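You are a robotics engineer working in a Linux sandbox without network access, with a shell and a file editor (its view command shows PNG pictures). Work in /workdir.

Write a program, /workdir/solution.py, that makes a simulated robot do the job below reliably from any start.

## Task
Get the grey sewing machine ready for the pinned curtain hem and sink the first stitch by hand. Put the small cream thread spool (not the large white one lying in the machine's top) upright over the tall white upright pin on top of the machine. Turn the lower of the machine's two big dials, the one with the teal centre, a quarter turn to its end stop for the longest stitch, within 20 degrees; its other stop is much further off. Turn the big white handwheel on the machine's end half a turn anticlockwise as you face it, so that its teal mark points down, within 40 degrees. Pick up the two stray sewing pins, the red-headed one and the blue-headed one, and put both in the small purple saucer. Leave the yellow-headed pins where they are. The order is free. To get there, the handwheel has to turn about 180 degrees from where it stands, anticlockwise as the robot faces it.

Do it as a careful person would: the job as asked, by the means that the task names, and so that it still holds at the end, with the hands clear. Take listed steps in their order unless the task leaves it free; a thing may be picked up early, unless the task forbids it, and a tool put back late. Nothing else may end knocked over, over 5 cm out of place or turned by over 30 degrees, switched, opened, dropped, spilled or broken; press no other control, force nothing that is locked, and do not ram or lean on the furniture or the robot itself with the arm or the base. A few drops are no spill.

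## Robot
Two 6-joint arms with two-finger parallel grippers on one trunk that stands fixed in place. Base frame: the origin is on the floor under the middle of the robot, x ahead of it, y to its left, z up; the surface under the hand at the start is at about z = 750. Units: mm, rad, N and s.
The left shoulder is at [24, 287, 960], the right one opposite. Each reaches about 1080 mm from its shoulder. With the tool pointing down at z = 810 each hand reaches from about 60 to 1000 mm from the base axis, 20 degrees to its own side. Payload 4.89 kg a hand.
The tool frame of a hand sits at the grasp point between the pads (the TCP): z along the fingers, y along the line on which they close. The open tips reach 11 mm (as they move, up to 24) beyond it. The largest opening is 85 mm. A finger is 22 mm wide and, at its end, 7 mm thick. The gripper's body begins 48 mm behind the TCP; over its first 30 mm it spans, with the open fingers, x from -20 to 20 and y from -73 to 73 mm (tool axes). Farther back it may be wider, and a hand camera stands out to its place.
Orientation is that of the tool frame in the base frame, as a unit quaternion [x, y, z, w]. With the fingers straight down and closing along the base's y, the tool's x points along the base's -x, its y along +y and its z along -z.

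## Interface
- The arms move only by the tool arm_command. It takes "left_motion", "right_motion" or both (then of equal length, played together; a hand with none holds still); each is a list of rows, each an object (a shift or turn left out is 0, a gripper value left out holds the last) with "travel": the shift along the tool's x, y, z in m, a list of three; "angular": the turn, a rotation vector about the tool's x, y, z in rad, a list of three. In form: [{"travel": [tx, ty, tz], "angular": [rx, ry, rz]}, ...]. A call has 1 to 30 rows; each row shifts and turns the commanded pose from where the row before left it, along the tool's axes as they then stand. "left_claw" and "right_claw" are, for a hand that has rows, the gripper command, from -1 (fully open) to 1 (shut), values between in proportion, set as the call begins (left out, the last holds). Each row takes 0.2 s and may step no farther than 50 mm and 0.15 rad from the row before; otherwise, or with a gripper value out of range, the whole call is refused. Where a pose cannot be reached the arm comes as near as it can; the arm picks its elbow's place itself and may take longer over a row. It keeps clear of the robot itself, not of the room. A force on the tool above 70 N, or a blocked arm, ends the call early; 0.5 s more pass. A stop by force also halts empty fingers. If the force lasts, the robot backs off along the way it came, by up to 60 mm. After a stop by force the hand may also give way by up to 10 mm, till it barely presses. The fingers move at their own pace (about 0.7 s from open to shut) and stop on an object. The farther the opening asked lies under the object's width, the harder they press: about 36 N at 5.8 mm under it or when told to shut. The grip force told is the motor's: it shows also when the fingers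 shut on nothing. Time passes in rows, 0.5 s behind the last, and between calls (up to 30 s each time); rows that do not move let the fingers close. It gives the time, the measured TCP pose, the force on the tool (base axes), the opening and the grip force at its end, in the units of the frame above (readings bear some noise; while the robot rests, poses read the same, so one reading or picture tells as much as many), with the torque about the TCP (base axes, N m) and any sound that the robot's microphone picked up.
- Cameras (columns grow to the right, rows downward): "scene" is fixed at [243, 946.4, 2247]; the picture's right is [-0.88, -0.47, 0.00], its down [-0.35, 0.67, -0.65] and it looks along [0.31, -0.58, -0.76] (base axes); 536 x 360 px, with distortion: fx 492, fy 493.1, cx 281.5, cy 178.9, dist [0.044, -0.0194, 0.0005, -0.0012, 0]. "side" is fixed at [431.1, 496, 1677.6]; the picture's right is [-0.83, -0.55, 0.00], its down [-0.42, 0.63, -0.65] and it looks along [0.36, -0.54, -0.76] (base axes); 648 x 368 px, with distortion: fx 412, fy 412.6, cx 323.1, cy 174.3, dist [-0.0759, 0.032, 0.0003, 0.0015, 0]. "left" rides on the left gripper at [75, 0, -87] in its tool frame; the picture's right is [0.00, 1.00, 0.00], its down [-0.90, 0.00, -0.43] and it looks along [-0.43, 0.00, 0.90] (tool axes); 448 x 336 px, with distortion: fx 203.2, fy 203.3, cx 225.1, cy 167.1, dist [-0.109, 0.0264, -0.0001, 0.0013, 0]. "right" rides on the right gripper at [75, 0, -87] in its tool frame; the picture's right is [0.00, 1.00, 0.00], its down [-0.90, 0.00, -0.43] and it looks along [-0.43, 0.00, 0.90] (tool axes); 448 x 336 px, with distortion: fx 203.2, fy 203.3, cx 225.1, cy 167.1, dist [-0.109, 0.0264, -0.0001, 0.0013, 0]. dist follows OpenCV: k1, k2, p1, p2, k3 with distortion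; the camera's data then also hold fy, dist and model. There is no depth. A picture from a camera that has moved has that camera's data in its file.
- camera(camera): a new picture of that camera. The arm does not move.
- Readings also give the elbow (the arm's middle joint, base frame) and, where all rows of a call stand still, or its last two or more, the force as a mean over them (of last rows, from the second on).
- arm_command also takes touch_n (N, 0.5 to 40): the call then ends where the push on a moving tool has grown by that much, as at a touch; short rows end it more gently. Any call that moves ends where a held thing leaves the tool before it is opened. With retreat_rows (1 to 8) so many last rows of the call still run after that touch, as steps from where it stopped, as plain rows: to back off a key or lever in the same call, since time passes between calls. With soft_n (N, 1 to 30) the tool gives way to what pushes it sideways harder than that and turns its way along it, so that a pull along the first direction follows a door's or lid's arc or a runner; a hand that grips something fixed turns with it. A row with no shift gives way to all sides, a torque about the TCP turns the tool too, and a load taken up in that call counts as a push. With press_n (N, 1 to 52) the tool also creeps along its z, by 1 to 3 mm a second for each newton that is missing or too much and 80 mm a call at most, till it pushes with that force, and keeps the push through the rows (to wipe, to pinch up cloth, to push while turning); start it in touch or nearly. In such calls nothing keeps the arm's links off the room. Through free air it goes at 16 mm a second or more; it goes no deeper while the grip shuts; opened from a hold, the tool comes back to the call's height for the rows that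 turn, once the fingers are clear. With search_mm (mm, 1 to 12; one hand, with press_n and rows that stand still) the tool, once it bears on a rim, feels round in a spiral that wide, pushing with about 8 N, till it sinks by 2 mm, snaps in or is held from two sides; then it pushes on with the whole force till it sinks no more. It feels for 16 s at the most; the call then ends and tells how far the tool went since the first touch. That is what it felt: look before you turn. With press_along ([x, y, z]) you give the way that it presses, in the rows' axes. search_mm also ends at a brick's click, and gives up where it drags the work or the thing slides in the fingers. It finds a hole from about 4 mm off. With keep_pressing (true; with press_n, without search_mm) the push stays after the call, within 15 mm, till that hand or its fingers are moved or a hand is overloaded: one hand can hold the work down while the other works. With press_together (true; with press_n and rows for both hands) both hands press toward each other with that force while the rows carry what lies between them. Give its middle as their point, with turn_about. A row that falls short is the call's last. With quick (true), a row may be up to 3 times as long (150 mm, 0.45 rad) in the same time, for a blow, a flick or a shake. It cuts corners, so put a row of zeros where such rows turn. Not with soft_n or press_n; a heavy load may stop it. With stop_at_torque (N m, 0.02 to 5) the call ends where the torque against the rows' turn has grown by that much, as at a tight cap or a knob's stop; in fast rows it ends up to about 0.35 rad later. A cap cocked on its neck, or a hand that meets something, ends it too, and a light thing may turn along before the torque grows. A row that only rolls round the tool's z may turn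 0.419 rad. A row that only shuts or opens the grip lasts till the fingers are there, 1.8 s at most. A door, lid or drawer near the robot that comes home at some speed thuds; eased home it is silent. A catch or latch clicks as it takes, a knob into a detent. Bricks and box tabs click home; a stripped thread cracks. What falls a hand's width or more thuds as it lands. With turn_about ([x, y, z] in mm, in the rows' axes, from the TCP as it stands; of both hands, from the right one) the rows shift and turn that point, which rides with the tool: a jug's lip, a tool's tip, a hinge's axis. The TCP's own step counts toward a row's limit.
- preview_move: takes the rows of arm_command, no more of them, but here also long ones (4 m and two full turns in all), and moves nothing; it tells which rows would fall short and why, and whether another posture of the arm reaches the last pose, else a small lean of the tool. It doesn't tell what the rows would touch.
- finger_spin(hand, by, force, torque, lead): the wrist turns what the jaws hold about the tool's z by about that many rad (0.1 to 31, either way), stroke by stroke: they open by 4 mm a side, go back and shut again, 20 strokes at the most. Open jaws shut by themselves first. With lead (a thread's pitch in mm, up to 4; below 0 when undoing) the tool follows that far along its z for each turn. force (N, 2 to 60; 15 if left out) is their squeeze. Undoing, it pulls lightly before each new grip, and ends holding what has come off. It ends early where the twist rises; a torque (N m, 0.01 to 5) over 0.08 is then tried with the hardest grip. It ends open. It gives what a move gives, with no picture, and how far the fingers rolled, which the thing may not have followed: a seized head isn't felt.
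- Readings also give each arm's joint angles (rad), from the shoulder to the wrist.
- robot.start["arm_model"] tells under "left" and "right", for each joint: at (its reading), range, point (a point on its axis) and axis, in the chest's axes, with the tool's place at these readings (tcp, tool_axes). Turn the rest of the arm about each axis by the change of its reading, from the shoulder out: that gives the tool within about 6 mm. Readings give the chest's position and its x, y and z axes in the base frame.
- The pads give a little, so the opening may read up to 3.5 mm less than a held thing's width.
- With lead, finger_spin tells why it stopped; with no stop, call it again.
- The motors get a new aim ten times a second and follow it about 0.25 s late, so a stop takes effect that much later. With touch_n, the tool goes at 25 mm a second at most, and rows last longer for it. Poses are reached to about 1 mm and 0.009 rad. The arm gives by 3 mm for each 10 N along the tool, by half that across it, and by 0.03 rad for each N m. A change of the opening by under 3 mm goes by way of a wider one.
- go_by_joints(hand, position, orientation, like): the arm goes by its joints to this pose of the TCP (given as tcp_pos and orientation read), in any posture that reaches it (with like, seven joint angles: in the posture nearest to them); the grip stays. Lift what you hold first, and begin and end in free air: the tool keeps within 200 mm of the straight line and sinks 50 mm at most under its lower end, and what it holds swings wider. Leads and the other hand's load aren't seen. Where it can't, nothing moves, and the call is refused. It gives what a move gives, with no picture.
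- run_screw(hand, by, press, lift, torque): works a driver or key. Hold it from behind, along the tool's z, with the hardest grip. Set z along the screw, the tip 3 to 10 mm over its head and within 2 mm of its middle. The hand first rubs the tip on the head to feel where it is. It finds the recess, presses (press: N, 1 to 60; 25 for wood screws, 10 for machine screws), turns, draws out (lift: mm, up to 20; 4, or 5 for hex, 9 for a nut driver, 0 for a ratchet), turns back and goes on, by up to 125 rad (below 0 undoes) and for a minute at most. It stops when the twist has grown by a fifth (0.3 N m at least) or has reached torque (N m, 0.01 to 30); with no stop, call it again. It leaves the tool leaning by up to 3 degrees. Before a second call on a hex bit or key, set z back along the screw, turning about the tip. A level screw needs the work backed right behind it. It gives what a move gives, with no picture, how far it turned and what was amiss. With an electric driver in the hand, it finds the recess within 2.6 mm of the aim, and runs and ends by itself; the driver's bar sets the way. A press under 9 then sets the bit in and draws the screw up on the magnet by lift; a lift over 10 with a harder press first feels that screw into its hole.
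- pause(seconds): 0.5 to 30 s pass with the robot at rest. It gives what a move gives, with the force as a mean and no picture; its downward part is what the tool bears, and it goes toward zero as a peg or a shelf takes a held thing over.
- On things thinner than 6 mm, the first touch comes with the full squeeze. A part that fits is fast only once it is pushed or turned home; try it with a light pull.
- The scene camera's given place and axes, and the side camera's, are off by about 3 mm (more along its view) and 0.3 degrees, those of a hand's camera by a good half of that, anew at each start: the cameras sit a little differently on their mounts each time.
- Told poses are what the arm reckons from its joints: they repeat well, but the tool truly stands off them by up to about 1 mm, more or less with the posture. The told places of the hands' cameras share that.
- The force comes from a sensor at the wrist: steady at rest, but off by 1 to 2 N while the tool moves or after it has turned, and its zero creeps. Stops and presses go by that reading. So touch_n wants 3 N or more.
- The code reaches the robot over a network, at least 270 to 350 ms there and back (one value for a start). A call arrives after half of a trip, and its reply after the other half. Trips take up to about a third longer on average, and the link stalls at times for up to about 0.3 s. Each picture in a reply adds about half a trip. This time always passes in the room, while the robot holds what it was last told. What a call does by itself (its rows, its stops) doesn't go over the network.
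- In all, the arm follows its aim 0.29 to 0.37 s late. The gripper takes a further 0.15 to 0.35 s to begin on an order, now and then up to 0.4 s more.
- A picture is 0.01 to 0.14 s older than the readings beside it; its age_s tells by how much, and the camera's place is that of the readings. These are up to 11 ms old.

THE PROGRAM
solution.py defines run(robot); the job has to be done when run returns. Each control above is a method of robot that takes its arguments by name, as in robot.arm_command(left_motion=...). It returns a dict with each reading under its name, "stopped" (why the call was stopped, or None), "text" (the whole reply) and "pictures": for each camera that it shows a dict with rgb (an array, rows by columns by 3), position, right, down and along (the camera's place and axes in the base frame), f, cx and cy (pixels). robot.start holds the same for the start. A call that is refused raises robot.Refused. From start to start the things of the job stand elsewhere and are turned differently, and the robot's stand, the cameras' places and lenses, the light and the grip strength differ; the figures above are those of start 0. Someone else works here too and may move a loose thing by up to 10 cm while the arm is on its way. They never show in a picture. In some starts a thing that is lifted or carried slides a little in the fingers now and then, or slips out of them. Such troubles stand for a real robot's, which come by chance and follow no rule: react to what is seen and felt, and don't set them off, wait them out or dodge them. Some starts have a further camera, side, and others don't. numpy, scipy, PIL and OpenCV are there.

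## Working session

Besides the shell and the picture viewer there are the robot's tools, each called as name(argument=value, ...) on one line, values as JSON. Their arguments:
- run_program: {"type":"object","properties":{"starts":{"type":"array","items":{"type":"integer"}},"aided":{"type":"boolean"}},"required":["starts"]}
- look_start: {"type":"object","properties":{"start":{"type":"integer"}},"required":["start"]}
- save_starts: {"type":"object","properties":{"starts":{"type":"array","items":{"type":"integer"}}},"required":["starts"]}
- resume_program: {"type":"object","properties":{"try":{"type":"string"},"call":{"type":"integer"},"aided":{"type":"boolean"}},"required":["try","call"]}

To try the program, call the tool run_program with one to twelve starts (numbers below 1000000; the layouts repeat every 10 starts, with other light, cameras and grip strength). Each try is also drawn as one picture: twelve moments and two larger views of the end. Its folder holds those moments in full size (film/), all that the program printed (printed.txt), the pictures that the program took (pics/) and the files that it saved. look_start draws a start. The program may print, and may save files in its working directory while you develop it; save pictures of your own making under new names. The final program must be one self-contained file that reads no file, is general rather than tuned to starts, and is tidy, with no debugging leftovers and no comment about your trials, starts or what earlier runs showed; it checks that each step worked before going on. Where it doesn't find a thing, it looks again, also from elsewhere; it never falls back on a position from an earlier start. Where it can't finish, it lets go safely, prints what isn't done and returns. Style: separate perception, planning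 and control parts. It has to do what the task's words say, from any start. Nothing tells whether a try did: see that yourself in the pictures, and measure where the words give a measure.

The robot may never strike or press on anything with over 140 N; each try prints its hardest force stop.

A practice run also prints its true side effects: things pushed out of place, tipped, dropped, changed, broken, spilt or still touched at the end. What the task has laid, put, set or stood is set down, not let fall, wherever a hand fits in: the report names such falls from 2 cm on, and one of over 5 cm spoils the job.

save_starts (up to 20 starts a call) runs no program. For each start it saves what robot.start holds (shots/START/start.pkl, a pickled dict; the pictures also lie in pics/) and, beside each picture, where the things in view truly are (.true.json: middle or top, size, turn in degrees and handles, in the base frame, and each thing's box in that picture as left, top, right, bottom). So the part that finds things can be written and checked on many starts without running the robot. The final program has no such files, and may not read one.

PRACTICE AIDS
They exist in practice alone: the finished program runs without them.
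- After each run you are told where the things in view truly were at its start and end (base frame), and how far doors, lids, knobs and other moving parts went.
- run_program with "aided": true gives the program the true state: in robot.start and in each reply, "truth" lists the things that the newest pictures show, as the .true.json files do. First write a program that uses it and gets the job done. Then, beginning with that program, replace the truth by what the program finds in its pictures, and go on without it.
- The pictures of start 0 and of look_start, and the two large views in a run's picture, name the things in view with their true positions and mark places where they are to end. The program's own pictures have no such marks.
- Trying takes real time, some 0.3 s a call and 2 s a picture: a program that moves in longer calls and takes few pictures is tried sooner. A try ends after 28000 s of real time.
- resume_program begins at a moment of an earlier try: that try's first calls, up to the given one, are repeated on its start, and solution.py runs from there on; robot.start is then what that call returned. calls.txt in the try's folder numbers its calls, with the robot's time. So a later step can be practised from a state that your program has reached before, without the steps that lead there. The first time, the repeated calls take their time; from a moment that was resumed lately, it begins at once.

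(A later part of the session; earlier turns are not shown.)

```bash
cd /workdir; cat src/30_ctl.py src/40_job.py
```

```text
# ======================================================================================
# Control
# ======================================================================================

class Trouble(Exception):
    """A step could not go on as planned."""


class OutOfReach(Trouble):
    """No arm can get there."""


class Body:
    """Moves the arm that is at work, works its gripper and takes pictures."""

    def __init__(self, robot):
        self.robot, self.reading, self.hand = robot, robot.start, "right"
        self.arms = {hand: Arm(hand, robot.start) for hand in HANDS}
        self.mounts = {hand: [] for hand in HANDS}
        self.held = None  # the loose thing in the working hand, in its tool frame
        self.lost_at = None  # about where a thing last went missing

    def pose(self, hand=None):
        hand = hand or self.hand
        return Pose(np.array(self.reading[hand + "_tcp_pos"], float),
                    Rotation.from_quat(self.reading[hand + "_orientation"]).as_matrix())

    def joints(self, hand=None):
        return np.delete(self.reading[(hand or self.hand) + "_joint angles"], 2)

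    def width(self, hand=None):
        return float(np.clip(self.reading[(hand or self.hand) + "_width"], 0, OPEN))

    def view(self, camera, picture):
        """The picture as a View; one that shows the open gripper also tells where its camera truly sits."""
        if camera not in HANDS:
            return View(picture)
        pose, mounts = self.pose(camera), self.mounts[camera]
        mount = find_mount(picture, pose) if len(mounts) < 3 and self.width(camera) > OPEN - 1 else None
        if mount is not None:
            mounts.append(mount)
        return View(picture, pose.p + pose.R @ np.median(mounts, axis=0) if mounts else None)

    def look(self, camera=None):
        camera = camera or self.hand
        return self.view(camera, self.robot.camera(camera=camera)["pictures"][camera])

    def follow(self, poses, width=None, **options):
        """Plays one row for each pose. Returns why the motion ended early, or None."""
        if width is not None:
            options[self.hand + "_claw"] = float(np.clip(1 - 2 * width / OPEN, -1, 1))
        for first in range(0, len(poses), 30):
            way = [self.pose()] + poses[first:first + 30]
            rows = [{"travel": (a.R.T @ (b.p - a.p) / 1000).tolist(),
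                     "angular": Rotation.from_matrix(a.R.T @ b.R).as_rotvec().tolist()} for a, b in zip(way, way[1:])]
            try:
                self.reading = self.robot.arm_command(**{self.hand + "_motion": rows}, **options)
            except self.robot.Refused as refusal:
                raise Trouble(f"a move was refused ({refusal})") from refusal
            if self.held and self.width() < 0.4:
                self.held, self.lost_at = None, way[len(way) // 2].p if not self.reading["stopped"] else self.pose().p
                raise Trouble("it slipped from the fingers")
            if self.reading["stopped"]:
                return self.reading["stopped"]
        return None

    def move(self, poses, width=None):
        """Follows poses through what should be free air."""
        stopped = self.follow(poses, width)
        if stopped or np.linalg.norm(self.pose().p - poses[-1].p) > 20:
            raise Trouble(stopped or "the arm fell short of its aim")

    def line(self, goal, speed=100.0, width=None):
        """Moves straight to goal at about speed mm/s."""
        self.move(between(self.pose(), goal, 0.2 * speed, 0.1), width)

    def feel(self, goal, force, speed=25.0):
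        """Moves straight toward goal. Returns whether a touch of that force ended the move."""
        return bool(self.follow(between(self.pose(), goal, 0.2 * speed, 0.1), touch_n=force))

    def press_down(self, force, **options):
        pose = self.pose()
        self.follow([pose] * 3, press_n=force, press_along=(pose.R.T @ -Z).tolist(), **options)

    def grip(self, width):
        """Opens or shuts the fingers. Returns the opening that they come to."""
        self.follow([self.pose()], width)
        return self.width()

    def let_go(self, width, away):
        self.held = None
        self.grip(width)
        self.line(away)

    def along(self, route, width=None, speed=170.0):
        """Moves through a list of postures."""
        arm, poses = self.arms[self.hand], []
        for a, b in zip(route, route[1:]):
            fine = arm.poses(np.linspace(a, b, 21))
            shift = max(np.linalg.norm(g.p - f.p) for f, g in zip(fine, fine[1:]))
            spin = max(Rotation.from_matrix(f.R.T @ g.R).magnitude() for f, g in zip(fine, fine[1:]))
            count = math.ceil(max(20 * shift / (0.2 * speed), 20 * spin / 0.125, np.abs(b - a).max() / 0.14, 1))
            poses += arm.poses(np.linspace(a, b, count + 1))[1:]
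        self.move(poses, width)


class Bench:
    """Keeps what is known of the work place, takes the arms around it and looks for things on it."""

    def __init__(self, body):
        self.body, self.machine = body, None
        self.seen = {}  # the loose things on the table, as last seen
        self.spool_placed = False

    def room(self, hand, touching=None):
        """The room as it is for that hand once it is at work; touching names the thing that it may meet."""
        other = HANDS[hand == "left"]
        posture = self.body.joints(other) if hand == self.body.hand else PARKED
        return Room(self.body.arms[hand], self.machine, self.body.arms[other].balls(posture, OPEN),
                    self.loose_balls(touching), self.spool_placed, touching)

    def loose_balls(self, without=None):
        return [ball for name, thing in self.seen.items() if name != without for ball in cover(thing)]

    def use(self, hand):
        """Puts that hand to work; the other waits parked."""
        if hand != self.body.hand:
            self.park()
            self.body.hand = hand

    def park(self):
        self.go_posture(PARKED, OPEN)

    def go_posture(self, posture, width=None):
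        body = self.body
        route = self.room(body.hand).route(body.joints(), posture, max(body.width(), width or 0), 15 if isinstance(body.held, Pin) else 28)
        if route is None:
            raise OutOfReach("there is no clear way for the arm")
        body.along(route, width)

    def go(self, pose, width=None):
        self.go_posture(self.body.arms[self.body.hand].joints([pose])[0], width)

    def choose(self, options, width, finger_gap=2.0, touching=None):
        """The poses of the best option. Where only the other hand can follow one and nothing is held, that hand takes over."""
        for hand in sorted(HANDS, key=lambda hand: hand != self.body.hand)[:1 if self.body.held else 2]:
            option = self.room(hand, touching).choose(options, width, finger_gap)
            if option:
                self.use(hand)
                return option.poses
        raise OutOfReach("it is out of reach")

    def see(self, target, dip, distance, azimuth=None):
        """A picture of target, toward an azimuth counted from the machine's, or else from the shoulder's side (degrees)."""
        if azimuth is None:
            toward = math.atan2(*(target - self.body.arms[self.body.hand].base)[1::-1])
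        else:
            toward = self.machine.yaw + azimuth * DEG
        pose, = self.choose(view_options(target, toward / DEG, dip, distance), OPEN, 20)
        self.go(pose, None if self.body.held else OPEN)
        return self.body.look()

    def first_views(self):
        """The pictures of the start; after them, new ones with the arms out of the way; after those, ones from a hand."""
        pictures = self.body.robot.start["pictures"]
        views = {camera: self.body.view(camera, picture) for camera, picture in pictures.items()}
        fixed = [camera for camera in views if camera not in HANDS]
        yield from (views[camera] for camera in fixed)
        self.use("left")
        self.park()
        yield from (self.body.look(camera) for camera in fixed)
        for y in (-200, 200):
            yield self.see(np.array([750, y, TABLE + 100]), 45, 600)

    def locate_machine(self):
        """Finds the machine roughly from afar, then exactly from a corner that shows handwheel, dials and post."""
        for view in self.first_views():
            rough = find_machine(view, (750, 0), 600)
            if rough:
                self.machine = rough
                self.use("left")
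                exact = find_machine(self.see(rough.place([40, 30, 190]), 25, 330, -35), rough.place(DIAL_FACE), 60)
                if exact:
                    self.machine = exact
                    return
        raise Trouble("the sewing machine was not found")

    def scan(self, spot):
        """Looks down on the table about spot and notes the loose things there."""
        view = self.see(spot, 75, 240)
        for name, finder in FINDERS.items():
            thing = None if name == "spool" and self.spool_placed else finder(view, spot, 220)
            if thing:
                self.seen[name] = thing

    def inspect(self, name):
        """Looks closely at where a thing was last seen, and follows it if it has moved. Returns whether it is there."""
        for _ in range(3):
            if name not in self.seen:
                break
            place = self.seen[name][0]
            view = self.see(place, 63, 190 if name == "spool" else 165)
            if self.check(name, view, 45):
                return True
        return False

    def check(self, name, view, leeway):
        """Updates a thing's place from a picture that should show it. Returns whether it has stayed within leeway."""
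        place = self.seen.pop(name)[0]
        thing = FINDERS[name](view, place, 30) or FINDERS[name](view, place, 140)
        if not thing:
            self.body.lost_at = place
            return False
        self.seen[name] = thing
        return np.linalg.norm(thing[0] - place) <= leeway

    def seek(self, name):
        """Returns a thing as seen from close by; searches the table if it isn't where it was last seen."""
        if self.inspect(name):
            return self.seen[name]
        for spot in search_spots(self.machine, self.body.lost_at):
            with suppress(OutOfReach):
                self.scan(spot)
                if self.inspect(name):
                    return self.seen[name]
        raise Trouble(f"the {name} is nowhere to be seen")


class SpoolStep:
    """Stands the spool over the post on the machine's top."""
    goal = "the spool on its pin"

    def __init__(self, bench):
        self.bench, self.body = bench, bench.body

    def attempt(self):
        bench = self.bench
        if not bench.spool_placed:
            self.fetch()
            self.thread_on()
            if spool_on_post(self.body.look(), bench.machine):
                return
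        if not spool_on_post(bench.see(seated_spool(bench.machine).centre, 20, 220, -40), bench.machine):
            bench.spool_placed = False
            raise Trouble("the spool is not on the pin")

    def fetch(self):
        """Gets the spool into a hold that suits the post, setting it down on the way where it offers none."""
        for _ in range(4):
            self.bench.use("right")
            if self.take(self.tell_ends(self.bench.seek("spool"))):
                return
            self.put_down()
        raise Trouble("the spool offers no hold that suits the pin")

    def tell_ends(self, spool):
        return spool

    def setting(self, hand, held, goal):
        """How that hand can set the spool down as goal, or None."""
        high = goal.centre[2] > TABLE + SPOOL_HEIGHT
        room = self.bench.room(hand, "post" if high else "spool")
        return room.choose(spool_settings(held, goal, 72 if high else 20), *((50, 2) if high else (70, 0)))

    def plan_grip(self, spool):
        """The best hold, the poses that lead to it, and whether it serves for the post or only for a resting place."""
        bench, seated = self.bench, seated_spool(self.bench.machine)
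        holds = spool_holds(spool)
        for goal in [seated] + resting_places(bench.machine, bench.loose_balls("spool")):
            for (held, options), hand in itertools.product(holds, reversed(HANDS)):
                if goal is seated and not suits_post(held):
                    continue
                grip = bench.room(hand, "spool").choose(options, 70)
                if grip and self.setting(hand, held, goal):
                    bench.use(hand)
                    return held, grip.poses, goal is seated
        raise OutOfReach("the spool is out of reach")

    def take(self, spool):
        """Picks the spool up. Returns whether it can go straight to the post."""
        bench, body = self.bench, self.body
        held, (above, grip, lifted), direct = self.plan_grip(spool)
        bench.go(above, 70)
        if not bench.check("spool", body.look(), 8):
            raise Trouble("the spool has moved")
        shift = bench.seen["spool"].centre - spool.centre
        if body.feel(shifted(grip, shift), 6) or abs(body.grip(0) - girth(held)) > 4:
            body.let_go(70, above)
            raise Trouble("the fingers missed the spool")
        body.held = Spool(in_hand(body.pose(), bench.seen.pop("spool")).centre * (X + Z), held.axis)
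        body.line(shifted(lifted, shift), 70)
        return direct

    def hover(self):
        """Brings the spool upright over the post, going by a picture of both. Returns the poses (above, down, withdrawn)."""
        bench, body, machine = self.bench, self.body, self.bench.machine
        for look in range(4):
            near, above, down, withdrawn = bench.choose(spool_settings(body.held, seated_spool(machine), 72), 50, touching="post")
            off = np.linalg.norm(above.p - body.pose().p)
            if look and off < 6:
                return above, down, withdrawn
            if off > 30:
                bench.go(near)
            body.line(above)
            view = body.look()
            machine = refit_machine(view, seat_edges, machine)
            body.held = find_held_spool(view, body.pose(), body.held) or body.held
        raise Trouble("the spool keeps shifting in the fingers")

    def thread_on(self):
        """Lowers the spool over the post, feeling for the bore where it catches, and lets go."""
        body = self.body
        for search in (5, 8, 10):
            above, down, withdrawn = self.hover()
            body.line(shifted(above, -8 * Z), 50)
            body.feel(shifted(down, -3 * Z), 4, 20)
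            if body.pose().p[2] > down.p[2] + 48:
                body.press_down(6, search_mm=search)
            for _ in range(3):
                if 4 < body.pose().p[2] - down.p[2] <= 48:
                    body.press_down(6, soft_n=2)
            if body.pose().p[2] < down.p[2] + 18:
                self.bench.spool_placed = True
                return body.let_go(50, withdrawn)
            body.line(shifted(body.pose(), (above.p[2] - body.pose().p[2]) * Z), 40)
        raise Trouble("the spool doesn't go over the pin")

    def put_down(self):
        """Sets the held spool down on a free part of the table."""
        bench, body = self.bench, self.body
        for goal in resting_places(bench.machine, bench.loose_balls()):
            setting = self.setting(body.hand, body.held, goal)
            if setting:
                near, above, down, withdrawn = setting.poses
                bench.go(near)
                body.line(above)
                body.feel(shifted(down, -12 * Z), 4, 15)
                bench.seen["spool"] = goal
                return body.let_go(70, withdrawn)
        raise Trouble("there is no place to set the spool down")


class KnobStep:
    """Turns a knob by its rim, stroke by stroke, until a picture shows it at the wanted angle."""

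    def __init__(self, bench):
        self.bench, self.body = bench, bench.body

    def turn_by(self, name, face, outward, depth, angle, stop_torque):
        """Turns clockwise by angle, or up to a stop."""
        bench, body = self.bench, self.body
        for hand in HANDS:
            plan = plan_strokes(bench.room(hand, name), face, outward, depth, angle)
            if plan:
                break
        else:
            raise Trouble(f"the {name} is out of reach")
        tilt, first, stroke = plan
        clocks = np.linspace(first, first + stroke, 2 + int(abs(stroke) / self.row_angle))
        grips = [knob_grip(face, outward, tilt, clock, depth) for clock in clocks]
        bench.use(hand)
        bench.go(shifted(grips[0], 30 * outward), 80)
        try:
            if body.feel(grips[0], 8):
                raise Trouble(f"the fingers met the {name} before they were around it")
            for number in range(round(angle / stroke)):
                if number:
                    body.grip(78)
                    body.move(grips[::2][::-1])
                if abs(body.grip(0) - 2 * DIAL_RADIUS) > 5:
                    raise Trouble(f"the fingers missed the {name}")
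                if body.follow(grips[1:], stop_at_torque=stop_torque):
                    break
        finally:
            body.let_go(80, shifted(body.pose(), 30 * outward))


class DialStep(KnobStep):
    """The longest stitch is set when the dial's last numeral stands at the top; it gets there clockwise."""
    goal, row_angle = "the stitch length dial at its stop", 2 * DEG

    def read(self):
        """The machine's place as the dial shows it, and how far the dial has still to turn."""
        for azimuth, dip in ((-60, 20), (-75, 32), (-50, 10)):
            view = self.bench.see(self.bench.machine.place(DIAL_FACE), dip, 190, azimuth)
            machine = refit_machine(view, dial_edges, self.bench.machine)
            clock = read_dial(view, machine)
            if clock is not None:
                return machine, (60 * DEG - clock) % (2 * math.pi) - 60 * DEG
        raise Trouble("the dial can't be read")

    def attempt(self):
        self.bench.use("left")
        machine, to_go = self.read()
        if to_go > 7 * DEG:
            self.turn_by("dial", machine.place(DIAL_FACE), machine.v, 13, to_go + 4 * DEG, 0.5)
            machine, to_go = self.read()
        if to_go > 7 * DEG:
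            raise Trouble(f"the dial is {to_go / DEG:.0f} degrees short of its stop")


class WheelStep(KnobStep):
    """The handwheel goes anticlockwise until its mark points down."""
    goal, row_angle = "the handwheel's mark pointing down", 6 * DEG

    def read(self):
        """How far the handwheel has still to turn."""
        for azimuth, dip in ((-10, 10), (-25, 20), (0, 25)):
            clock = read_wheel(self.bench.see(self.bench.machine.place(WHEEL_FACE), dip, 190, azimuth), self.bench.machine)
            if clock is not None:
                return (clock - 135 * DEG) % (2 * math.pi) - 45 * DEG
        raise Trouble("the handwheel's mark can't be seen")

    def attempt(self):
        self.bench.use("left")
        machine, to_go = self.bench.machine, self.read()
        if abs(to_go) > 22 * DEG:
            self.turn_by("wheel", machine.place(WHEEL_FACE), -machine.u, 19, -to_go, 1.0)
            to_go = self.read()
        if abs(to_go) > 22 * DEG:
            raise Trouble(f"the mark is {to_go / DEG:.0f} degrees short of pointing down")


class PinsStep:
    """Brings the stray pins to the saucer until a picture shows both in it."""
    goal = "both stray pins in the saucer"

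    def __init__(self, bench):
        self.bench, self.body = bench, bench.body
        self.inside = {}  # the pins in the saucer, placed from its foot

    def attempt(self):
        self.bench.use("left")
        for colour in self.missing():
            self.take(colour + " pin")
            self.inside[colour] = self.lay_in_saucer()
        missing = self.missing()
        if missing:
            raise Trouble("not seen in the saucer: " + ", ".join(missing))

    def missing(self):
        """Looks into the saucer and returns the colours that aren't there; one that ought to be is looked for twice."""
        bench, found = self.bench, {}
        saucer = bench.seek("saucer")
        for view in (self.body.look, lambda: bench.see(saucer.foot, 85, 175)):
            view = view()
            for colour in PIN_COLOURS:
                pin = find_pin_in_saucer(colour, view, saucer)
                if pin:
                    found[colour] = Pin(pin.head - saucer.foot, pin.shaft)
            if set(found) >= set(self.inside):
                break
        self.inside = found
        return [colour for colour in PIN_COLOURS if colour not in found]

    def take(self, name):
        """Sets the fingertips on the table on either side of the pin's head and pinches it."""
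        bench, body = self.bench, self.body
        pin = bench.seek(name)
        above, grip = bench.choose(pin_grips(pin), 20, -3, name)
        bench.go(above, 20)
        if not bench.check(name, body.look(), 4):
            raise Trouble(f"the {name} has moved")
        shift = bench.seen[name].head - pin.head
        body.line(shifted(grip, shift + 6 * Z))
        body.feel(shifted(grip, shift - 4 * Z), 3, 5)
        body.line(shifted(body.pose(), 0.3 * Z))
        if not 0.4 < body.grip(0) < 6:
            body.let_go(20, above)
            raise Trouble(f"the fingers missed the {name}")
        body.held = in_hand(body.pose(), Pin(bench.seen.pop(name).head, pin.shaft))
        body.line(above, 60)

    def lay_in_saucer(self):
        """Lays the held pin in the saucer, where a look from just above shows it. Returns the pin, placed from the saucer's foot."""
        bench, body = self.bench, self.body
        for _ in range(4):
            saucer = bench.seen.get("saucer") or bench.seek("saucer")
            others = [Pin(saucer.foot + pin.head, pin.shaft) for pin in self.inside.values()]
            above, low = bench.choose(pin_releases(body.held, saucer, others), 20, touching="saucer")
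            bench.go(above)
            if bench.check("saucer", body.look(), 10):
                body.feel(shifted(low, bench.seen["saucer"].foot - saucer.foot), 3)
                pin = in_room(shifted(low, -saucer.foot), body.held)
                body.let_go(11, above)
                return pin
        raise Trouble("the saucer keeps moving")

    def put_down(self):
        """Lays the held pin on the table under the hand."""
        start = self.body.pose()
        self.body.feel(shifted(start, (TABLE - start.p[2]) * Z), 3)
        self.body.let_go(20, start)


def carry_out(step, tries):
    """Attempts a step until it is done, each time with empty hands. Returns the last trouble if it never is."""
    trouble = None
    for _ in range(tries):
        try:
            return step.attempt()
        except Trouble as error:
            trouble = error
            print(f"Working on {step.goal}: {trouble}")
        if step.body.held:
            with suppress(Trouble):
                step.put_down()
    return trouble


def run(robot):
    bench = Bench(Body(robot))
    steps = [(SpoolStep(bench), 8), (DialStep(bench), 4), (WheelStep(bench), 4), (PinsStep(bench), 12)]
    undone = {step.goal: "it was not begun" for step, _ in steps}
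    try:
        bench.locate_machine()
        for spot in search_spots(bench.machine)[:2]:
            bench.scan(spot)
        for step, tries in steps:
            undone[step.goal] = carry_out(step, tries)
        bench.park()
    except Trouble as trouble:
        print(f"Stopped: {trouble}")
    for goal, reason in undone.items():
        print(f"Not done: {goal}, since {reason}" if reason else f"Done: {goal}")
```

```bash
cd /workdir; cat tmp/d1.py tmp/d3.py tmp/d4.py tmp/d6.py; cat dev/ed.py dev/lib.py
```

```text
import sys; sys.path.insert(0,'/workdir/dev')
from lib import *
def samples(pat='012*'):
  for r in runs(pat):
    L=open(r+'/log.txt').read().split('\n'); kind='start'; pic=None
    for a in L:
        m=re.match(r'# (\S*) (\d+)',a)
        if m: pic=(m[1].replace('_run.',''),glob.glob(f'{r}/v{int(m[2]):03d}_*')[0])
        if a.startswith('LAID'): kind=a.split()[1]
        if a.startswith('TRUE') and pic:
            c,ax=[np.array(eval(x)) for x in re.findall(r'\[.*?\]',a)]
            yield kind,pic[0],pic[1],Spool(c,unit(ax)); pic=None
def crop(v,c,h=40,sc=2):
    x,y=v.project(c).astype(int); im=np.pad(v.d['pic']['rgb'],((h,h),(h,h),(0,0)))[max(y,0):max(y,0)+2*h,max(x,0):max(x,0)+2*h]
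    return cv2.resize(im,None,fx=sc,fy=sc,interpolation=cv2.INTER_CUBIC)
if __name__=='__main__':
  ims=[]
  for k,tag,f,s in samples():
    if k=='hem' and ('inspect' in tag or 'far' in tag) and abs(s.axis[2])<.5:
        im=crop(VW(f),s.centre); cv2.putText(im,f'{num(f)} {f.split("/")[-1][1:4]}',(2,12),0,.4,(255,0,0),1); ims.append(im)
  print(len(ims)); save('/workdir/tmp/z.png',ims[::2][:27],9)
from d1 import *
import time
from multiprocessing import Pool
def lying(place): return Spool(place * (X + Y) + (TABLE + SPOOL_RADIUS) * Z, turn(Z, place[..., 2]) @ X)
YEL=np.array([-1,2,-1.])
def yellower(step): return np.maximum(step @ [-1, 3, -2], 0)
def paler(step): return 1.3*different(step)+yellower(step)
def thread_outline(eye, spool):
    """The two sides and the two ends of the thread."""
    parts = [flanks(eye, spool.centre - 24 * spool.axis, spool.centre + 24 * spool.axis, THREAD_RADIUS, 6)]
    for outward in (-spool.axis, spool.axis):
        points, out = arc(eye, spool.centre + 24 * outward, outward, THREAD_RADIUS, 6, -60, 60)
        parts.append(Outline(points, out * np.sign(out @ outward[..., None])))
    return joined(*parts)
def thread_contrast(view, spool):
    steps = np.clip(view.steps(thread_outline(view.eye, spool), [-1, 1], 8) @ YEL, -0.1, 0.1)
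    return np.sort(steps.reshape(*steps.shape[:-2], 4, -1).mean(axis=-1), axis=-1)[..., :2].mean(axis=-1)
def lying_edges(view, spool, face):
    parts=[silhouette_edges(view,spool)[0][1],thread_outline(view.eye,spool)]
    if face:
        end=spool.centre+28*face*spool.axis
        parts+=[arc(view.eye,end,spool.axis,SPOOL_RADIUS,10,-90,90),arc(view.eye,end,spool.axis,3.4,10)]
    return [(view,joined(*parts),paler)]
def cands(view,centre,half):
    sheet=level_sheet(centre,half,3.0,TABLE+SPOOL_RADIUS)
    tones=view.tones(sheet)-table_tone(view)
    pale=(tones.mean(axis=-1)>0.1)&(np.abs(tones@[1,0,-1]+0.25)<0.38)&(np.linalg.norm(sheet-view.eye,axis=-1)<400)
    pale=smooth(pale*1.0,2)>0.4
    azimuths=np.arange(0,180,15)*DEG
    scores=np.full(pale.shape+(12,),-1.0)
    if pale.any():
      for k,a in enumerate(azimuths): scores[pale,k]=thread_contrast(view,lying(sheet[pale]*(X+Y)+a*Z))
    out=[]; shifts=np.arange(-6,6.1,1.5)
    for middle,resp in peaks(sheet*(X+Y)+azimuths[scores.argmax(-1)][...,None]*Z,scores.max(-1),0.01,4):
        guesses=[grid(middle[0]+shifts,middle[1]+shifts,[middle[2]+a*DEG]) for a in range(-24,25,6)]
        s=lying(middle); face=round(float(0.9*unit(view.eye-s.centre)@s.axis))
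        place,sup=fit_best(lambda p:lying_edges(view,lying(p),face),guesses,np.array([3,3,.15]),2)
        s=lying(place); sc=[edge_score(*e,2.5) for e in lying_edges(view,s,face)]
        def ton(al,r,n=5,w=45): return view.tones(arc(view.eye,s.centre+np.array(al)[:,None]*s.axis,s.axis,r,n,-w,w).points)-table_tone(view)
        body=ton(np.linspace(-18,18,7),THREAD_RADIUS); y=np.median(body@YEL)
        fl=np.median(ton([-26.5,26.5],SPOOL_RADIUS,9,60)@YEL,axis=1)
        out.append((place,resp,sup,sc[0],y-fl.max(),thread_contrast(view,s),np.median(body.mean(-1)),np.ptp(body.mean(-1),axis=0).mean()))
    return out
def job(d):
    k,tag,f,s,occ=d; v=VW(f); t=time.time()
    c=v.hit([[224,168]],765)[0]; o=cands(v,c,220)
    return d,o,time.time()-t
if __name__=='__main__':
    D=pickle.load(open('D.pkl','rb'))
    D=[d for d in D if d[3][0][2]<790]
    extra=[('scan','x',f,(np.array([1009,104,765.]),heading(-.5)),0) for f in tagged('/workdir/runs/010_start109','seek.scan.see')[6:20]]
    with Pool(2) as p: R=p.map(job,D+extra)
    pickle.dump(R,open('R.pkl','wb')); print(np.mean([r[2] for r in R]))
from d3 import *
R=pickle.load(open('R.pkl','rb')); T=[];F=[];miss=[]
for (k,tag,f,s,occ),o,_ in R:
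    ly=abs(s[1][2])<.5; hit=False
    for rank,c in enumerate(o):
        if not(c[6]>.1 and c[7]<.4): continue
        e=np.linalg.norm(c[0][:2]-s[0][:2])
        if e<5 and ly and not hit: T.append((f,tag,rank,e)+c); hit=True
        elif e>30 or not ly: F.append((f,tag,occ,e)+c)
    if ly and not hit: miss.append((f,tag,occ,s,[(round(np.linalg.norm(c[0][:2]-s[0][:2])),round(c[2],2)) for c in o]))
np.set_printoptions(precision=2,suppress=True,linewidth=150)
print(len(T),len(miss),len(F),'err resp sup edge flange side light ptp')
print(np.nanquantile([(t[3],)+t[5:] for t in T],[0,.02,.1,.5,.9,.98,1],axis=0)); print(np.nanquantile([t[5:] for t in F],[0,.1,.5,.9,.98,1],axis=0))
ims=[]
for f,tag,occ,s,o in miss[:18]:
    im=crop(VW(f),s[0]); cv2.putText(im,str(sorted(o)[:1]),(2,12),0,.4,(255,0,0),1); ims.append(im)
ims+=[ims[0]*0]*(-len(ims)%9)
for t in sorted(F,key=lambda t:-t[6])[:9]+sorted(T,key=lambda t:t[6])[:9]:
    im=crop(VW(t[0]),lying(t[4]).centre); cv2.putText(im,' '.join('%.2f'%x for x in t[6:9]),(2,12),0,.4,(255,0,0),1);cv2.putText(im,' '.join('%.2f'%x for x in t[9:]),(2,26),0,.4,(255,0,0),1); ims.append(im)
save('z.png',ims,9)
print(np.bincount([t[2] for t in T]))
from d3 import *
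def job(d):
    k,tag,f,s,occ=d; view=VW(f); centre=view.hit([[224,168]],765)[0]
    sheet=level_sheet(centre,200,3.0,TABLE+SPOOL_RADIUS)
    tones=view.tones(sheet)-table_tone(view)
    pale=(tones.mean(axis=-1)>0.1)&(np.abs(tones@[1,0,-1]+0.25)<0.38)&(np.linalg.norm(sheet-view.eye,axis=-1)<400)
    pale=smooth(pale*1.0,2)>0.4
    S=np.full(pale.shape+(6,),-9.)
    for a in np.arange(0,180,15)*DEG:
        sp=lying(sheet[pale]*(X+Y)+a*Z); o=thread_outline(view.eye,sp)
        st=view.steps(o,[0],5)[...,0,:]
        e=np.sort(np.tanh(paler(st)/.2).reshape(-1,4,6).mean(-1),-1); h=np.sort(np.clip(st@YEL,-.1,.1).reshape(-1,4,6).mean(-1),-1)
        b=view.tones(o.points[:,:12]-6*o.out[:,:12]).mean(-1).reshape(-1,2,6); u=np.nan_to_num(np.ptp(b,axis=-1).mean(-1),nan=1)
        sil=np.tanh(paler(view.steps(silhouette_edges(view,sp)[0][1],[0],5)[...,16:,0,:])/.2).reshape(-1,2,10).mean(-1).min(-1)
        S[pale]=np.maximum(S[pale],np.column_stack([e.mean(-1)-u,e[:,:2].mean(-1)-u,e[:,0]-u,e[:,:2].mean(-1)+4*h[:,:2].mean(-1)-u,e[:,:2].mean(-1)+4*h[:,:2].mean(-1)-.5*u,e[:,:2].mean(-1)+4*h[:,:2].mean(-1)+.5*sil-u]))
    r=[]
    for j in range(6):
        P=peaks(sheet,S[...,j],-1,20); r.append(([i for i,(p,_) in enumerate(P) if np.linalg.norm(p[:2]-s[0][:2])<8]+[20])[0])
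    return r
D=[d for d in pickle.load(open('D.pkl','rb')) if d[3][0][2]<770 and abs(d[3][1][2])<.5][::2]
with Pool(2) as p: R=np.array(p.map(job,D))
for n in(1,2,3,5,10): print(n,(R<n).mean(0).round(2))
import os; os.chdir('/workdir')
def sub(f,a,b,n=None):
    f='src/'+[x for x in os.listdir('src') if x.startswith(str(f))][0]
    s=open(f).read(); assert a in s,(f,a); assert n or s.count(a)==1,(f,a,s.count(a)); open(f,'w').write(s.replace(a,b))
import sys,glob,types
sys.path.insert(0,'/workdir/dev')
from ds import *
for _f in sorted(glob.glob('/workdir/src/*.py')): exec(compile(open(_f).read(),_f,'exec'))
def pose_of(r,h): return Pose(np.array(r[h+'_tcp_pos'],float),Rotation.from_quat(r[h+'_orientation']).as_matrix())
def hand_of(f): return f[:-4].split('_')[-1]
def truth(d,name): return [t for t in d['truth'] or [] if t['name']==name]
OFF={0:(0,0),1:(-100,-100),2:(-50,-50),3:(0,0),4:(0,0),5:(0,0),6:(0,0),7:(50,0),8:(-50,-50),9:(0,-50)}
def num(r): return int(re.search(r'start(\d+)',r)[1])
def trueM(n): return Machine(792+OFF[n%10][0],-241+OFF[n%10][1],-.18)
def draw(view,pts,sc=4,pad=15,gamma=.8,col=(255,0,0),box=None):
    rgb=view.rgb; uv=view.project(np.concatenate([np.reshape(p,(-1,3)) for p in pts]))
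    lo=np.maximum(uv.min(0)-pad,0).astype(int); hi=(uv.max(0)+pad).astype(int)
    if box is not None: lo,hi=np.array(box[:2]),np.array(box[2:])
    im=cv2.resize((255*(rgb[lo[1]:hi[1],lo[0]:hi[0]]/255)**gamma).astype(np.uint8),None,fx=sc,fy=sc,interpolation=cv2.INTER_CUBIC)
    for u in uv: cv2.circle(im,tuple(np.round((u-lo+.5)*sc-.5).astype(int).tolist()),1,col,-1)
    return im
_mounts={}
def mount(run,h):
    k=(run,h)
    if k not in _mounts:
        ms=[]
        for f in sorted(glob.glob(f'{run}/v*_{h}.pkl')):
            d=ld(f)
            if d['last'] and d['last'][h+'_width']>84:
                m=find_mount(d['pic'],pose_of(d['last'],h))
                if m is not None: ms.append(m)
            if len(ms)>=2: break
        _mounts[k]=np.mean(ms,0) if ms else CAMERA_AT
    return _mounts[k]
def VW(f):
    d=ld(f); h=hand_of(f)
    if h in HANDS: P=pose_of(d['last'],h); v=View(d['pic'],P.p+P.R@mount(os.path.dirname(f),h)); v.P=P
    else: v=View(d['pic'])
    v.d=d; v.f=f; return v
class _H:
    def hit(self, pixels, height):
        """Where the lines of sight of pixels meet the level plane at height."""
        flat = cv2.undistortPointsIter(np.asarray(pixels, float).reshape(-1, 1, 2), self.lens, self.bend, None, None,
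                                       (cv2.TERM_CRITERIA_COUNT, 20, 0))[:, 0]
        rays = np.column_stack([flat, np.ones(len(flat))]) @ self.axes
        return self.eye + rays * ((height - self.eye[2]) / np.minimum(rays[:, 2:], -1e-3))

View.hit=_H.hit
```

```bash
cd /workdir; cat dev/spy.py dev/drop.py dev/tour.py; cat tmp/d2.py; ls runs; ls runs/012 | head
```

```text
# ---- development logger (not part of the final program)
import pickle as _pk, sys as _sys, traceback as _tb
LOG=open('log.txt','w',buffering=1)
def log(*a): LOG.write(' '.join(map(str,a))+'\n')
def _r(x):
    if isinstance(x,Machine): return 'M(%.1f %.1f %.1f %.3f)'%(*x.origin,x.yaw)
    if isinstance(x,tuple): return [_r(a) for a in x]
    if isinstance(x,(np.ndarray,float)): return np.round(x,2).tolist()
    return x
def _chain():
    f=_sys._getframe(2); n=[]
    while f and f.f_code.co_name not in('run','carry_out'): n.append(f.f_code.co_name); f=f.f_back
    return '.'.join(a.strip('<>') for a in n[::-1] if a not in('look','attempt','follow','move','along','go_posture','g'))
class Spy:
    def __init__(s,robot): s.r=robot; s.start=robot.start; s.Refused=robot.Refused; s.n=0; s.last={a:b for a,b in robot.start.items() if a!='pictures'}; s.truth=robot.start.get('truth')
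    def camera(s,camera):
        r=s.r.camera(camera=camera); s.n+=1; s.truth=r.get('truth')
        _pk.dump({'pic':r['pictures'][camera],'truth':r.get('truth'),'last':s.last},open(f'v{s.n:03d}_{camera}.pkl','wb'))
        log('#',_chain(),s.n,[(t['name'][-5:],t.get('centre'),t.get('yaw'),t.get('tilt')) for t in r.get('truth') or [] if t['name'] in('small saucer','thread spool')] or '')
        return r
    def __getattr__(s,name):
        def f(**k):
            r=getattr(s.r,name)(**k); s.n+=1; s.last={a:b for a,b in r.items() if a!='pictures'}
            h='right' if 'right_motion' in k or k.get('hand')=='right' else 'left'
            extra=[l for l in r['text'].split('\n') if not l.startswith(('left','right','chest','clock','stopped'))]
            log(s.n,r.get('clock'),_chain(),h[0].upper(),len(k.get(h+'_motion',[])),{a.replace(h+'_',''):(round(b,2) if isinstance(b,float) else b) for a,b in k.items() if 'motion' not in a and a!='press_along'} or '',r.get(h+'_tcp_pos'),'F',r.get(h+'_force'),'T',r.get(h+'_torque'),'w',r.get(h+'_width'),r.get(h+'_gripper_force'),('STOP '+r['stopped'].split(';')[0][15:]) if r['stopped'] else '',[e for e in extra if e] or '')
            return r
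        return f
def _wrap(name,fn):
    def g(*a,**k):
        x=fn(*a,**k); log('    ',name,a[0] if isinstance(a[0],str) else '',_r(x)); return x
    return g
for _n in 'find_mount find_machine refit_machine read_dial read_wheel find_held_spool spool_on_post find_pin_in_saucer plan_strokes'.split(): globals()[_n]=_wrap(_n,globals()[_n])
for _n in FINDERS: FINDERS[_n]=_wrap(_n,FINDERS[_n])
_print=print
def print(*a): _print(*a); log('PRINT',*a)
_run=run
def run(robot):
    try: _run(Spy(robot))
    except Exception: log('CRASH',_tb.format_exc()); raise
# practice only: lets the spool go during its first carry, then runs the spool step alone
_move=Body.move; _st={'n':0}
def move(self,poses,width=None):
    if isinstance(self.held,Spool) and len(poses)>8 and _st['n']==0:
        _st['n']=1; rng=np.random.default_rng(int(self.robot.start['left_tcp_pos'][0]*10))
        k=1+int(rng.uniform(0,.6)*len(poses)); _move(self,poses[:k]); log('DROP',self.pose().p)
        self.held=None; self.lost_at=self.pose().p; self.follow(poses[k:k+5],45); raise Trouble('dropped on purpose')
    return _move(self,poses,width)
Body.move=move
for _c in(DialStep,WheelStep,PinsStep): _c.attempt=lambda s:None

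# practice only (aided): lays the spool in awkward places and photographs it
def _run(robot):
    bench=Bench(Body(robot)); body=bench.body; S=SpoolStep(bench); known={'axis':Z}
    rng=np.random.default_rng(int(robot.start['left_tcp_pos'][0]*10))
    def pseudo(view,centre,half):
        t=[t for t in robot.truth or [] if t['name']=='thread spool']
        if t: known['c']=np.array(t[0]['centre'],float)
        if 'c' not in known: return None
        log('TRUE',_r(known['c']),_r(known['axis']*known.get('flip',1)),t[0].get('tilt') if t else None)
        return Spool(known['c'],known['axis'])
    FINDERS['spool']=pseudo
    pd=S.put_down
    def put_down(): pd(); known['axis']=bench.seen['spool'].axis; known['c']=bench.seen['spool'].centre
    S.put_down=put_down
    global spool_holds
    holds=spool_holds
    spool_holds=lambda s: holds(s)[:5:-1] if abs(s.axis[2])>.7 else sorted(holds(s),key=lambda h,e=rng.uniform()<.35: (e and girth(h[0])<40,known.get('kind')=='hem' and h[1][0].poses[0].R[2,2]<-.85))
    global suits_post
    globals()['reversed']=lambda x:x
    suits=suits_post; suits_post=lambda h:False
    bench.locate_machine(); M=bench.machine
    for spot in search_spots(M)[:2]: bench.scan(spot)
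    saucer=bench.seek('saucer')
    def sample(kind):
        a=heading(rng.uniform(0,6.283))
        if kind=='hem': return Spool(M.place([rng.uniform(175,270),rng.uniform(215,450),14.5]),a)
        if kind=='wall': return Spool(M.place([rng.uniform(10,160),rng.uniform(112,135),14.5]),a)
        if kind=='end': return Spool(M.place([rng.uniform(-260,-190),rng.uniform(30,120),14.5]),a)
        if kind=='far': return Spool(M.place([rng.uniform(0,140),rng.uniform(480,600),14.5]),a)
        if kind=='saucer': return Spool(saucer.foot+58*np.cross(a,Z)+14.5*Z,a)
        if kind=='flip': return resting_places(M,bench.loose_balls())[0]
    def feasible(g):
        if g.axis[2]<.5 and min(M.local(np.array(spool_ends(g)))[:,1])<110 and M.local(g.centre)[0]>0: return False
        if min([np.linalg.norm(c-d)-r-q for c,r in bench.loose_balls() for d,q in cover(g)]+[9])<0: return False
        return S.setting(body.hand,body.held,g)
    for kind in ['wall','hem',rng.choice(['end','far']),'hem','saucer','hem','flip']:
      known['kind']=kind
      try:
        if kind=='flip':
            S.take(bench.seek('spool')); g=Spool(sample(kind).centre-13.5*Z,heading(2.9)); st=S.setting(body.hand,body.held,g)
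            if not st: S.put_down(); known['axis']=bench.seen['spool'].axis; continue
        else:
            rp=globals()['resting_places']; globals()['resting_places']=lambda *a: rp(*a)[3:]
            try: S.take(bench.seek('spool'))
            finally: globals()['resting_places']=rp
            for _ in range(150):
                g=sample(kind); st=feasible(g)
                if st: break
            else:
                log('NOGOAL',kind); S.put_down(); known['axis']=bench.seen['spool'].axis; continue
        def lay(st,g):
            near,above,down,withdrawn=st.poses
            bench.go(near); body.line(above); body.feel(shifted(down,-12*Z),4,15); bench.seen['spool']=g; body.let_go(70,withdrawn)
            known['axis']=g.axis; known['c']=g.centre; log('LAID',kind,_r(g))
        lay(st,g)
        if kind=='flip':
            known['axis']=-known['axis']; known['flip']=-1; bench.seen['spool']=Spool(g.centre,-g.axis)
            while known['axis'][2]<.5:
                S.take(bench.seek('spool')); S.put_down(); known['axis']=bench.seen['spool'].axis
            known['axis']=-Z; known['flip']=1; g=bench.seen['spool']=Spool(bench.seen['spool'].centre,-Z)
        def far_view(): pseudo(bench.see(g.centre*[1,1,0]+[rng.uniform(-80,80),rng.uniform(-110,110),750],75,240),0,0)
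        def end_view(o):
            pose,=bench.choose(o,OPEN,20); bench.go(pose,OPEN); pseudo(body.look(),0,0)
        for _ in range(2):
            with suppress(OutOfReach): far_view()
        if kind!='flip':
            with suppress(OutOfReach): end_view(end_views(g))
      except Trouble as e:
        log('TROUBLE',kind,e)
        if body.held: S.put_down(); known['axis']=bench.seen['spool'].axis
        if 'slipped' in str(e): return
    del globals()['reversed']; spool_holds=holds; suits_post=(suits if rng.uniform()<.5 else lambda h: suits(h) and h.axis[2]>-.75)
    S.fetch(); S.thread_on(); log('ONPOST',spool_on_post(body.look(),M))
from d1 import *
D=[]
def ly(p): return Spool(p*(X+Y)+(TABLE+SPOOL_RADIUS)*Z,turn(Z,p[...,2])@X)
for k,tag,f,s in samples():
    v=VW(f)
    if abs(s.axis[2])<.5 and s.centre[2]<770:
        az=math.atan2(s.axis[1],s.axis[0])
        g=[grid(s.centre[0]+np.arange(-1,2.),s.centre[1]+np.arange(-1,2.),[az+a*DEG]) for a in range(-30,31,5)]
        p,sup=fit_best(lambda p:silhouette_edges(v,ly(p)),g,np.array([1,1,.1]),2); s=Spool(s.centre,heading(p[2]))
    # occlusion by the gripper / picture border
    pts=np.array([s.centre+a*s.axis+b*unit(np.cross(s.axis,v.eye-s.centre)) for a in(-30,-15,0,15,30) for b in(-15,0,15)])
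    hb=hand_balls(v.d['last'][hand_of(f)+'_width'])[:15]; C=v.P.p+hb[:,:3]@v.P.R.T
    t=(v.tones(pts)-table_tone(v)).mean(-1); occ=np.mean(~(t>-.75))
    D.append((k,tag,f,tuple(s),occ))
pickle.dump(D,open('/workdir/tmp/D.pkl','wb')); print(len(D))
ims=[]
for k,tag,f,s,occ in [d for d in D if d[0]=='hem' and 'far' in d[1]][::3][:12]:
    v=VW(f); sh=level_sheet(s[0],130,1.5,TABLE+20); t=v.tones(sh)-table_tone(v); y=smooth(t@[-1,2,-1],2)
    ims+=[np.nan_to_num(v.colours(sh)).astype(np.uint8),np.clip(np.nan_to_num(y)*1200+40,0,255).astype(np.uint8)]
save('/workdir/tmp/z.png',ims,8)
002_start3
003_start3
004_start2
005_start2
006_start0
006_start1
006_start2
006_start3
006_start4
006_start5
006_start6
006_start7
006_start8
006_start9
008_start0
008_start4
009_start10
009_start11
009_start12
009_start13
009_start15
009_start16
009_start17
009_start18
010_start100
010_start101
010_start102
010_start103
010_start104
010_start105
010_start106
010_start107
010_start108
010_start109
010_start110
010_start111
011_start20
011_start21
011_start22
011_start23
011_start25
011_start27
011_start28
011_start29
011_start31
011_start32
012_start20
012_start21
012_start22
012_start23
012_start28
012_start29
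012_start31
012_start32ls: cannot access 'runs/012': No such file or directory
```

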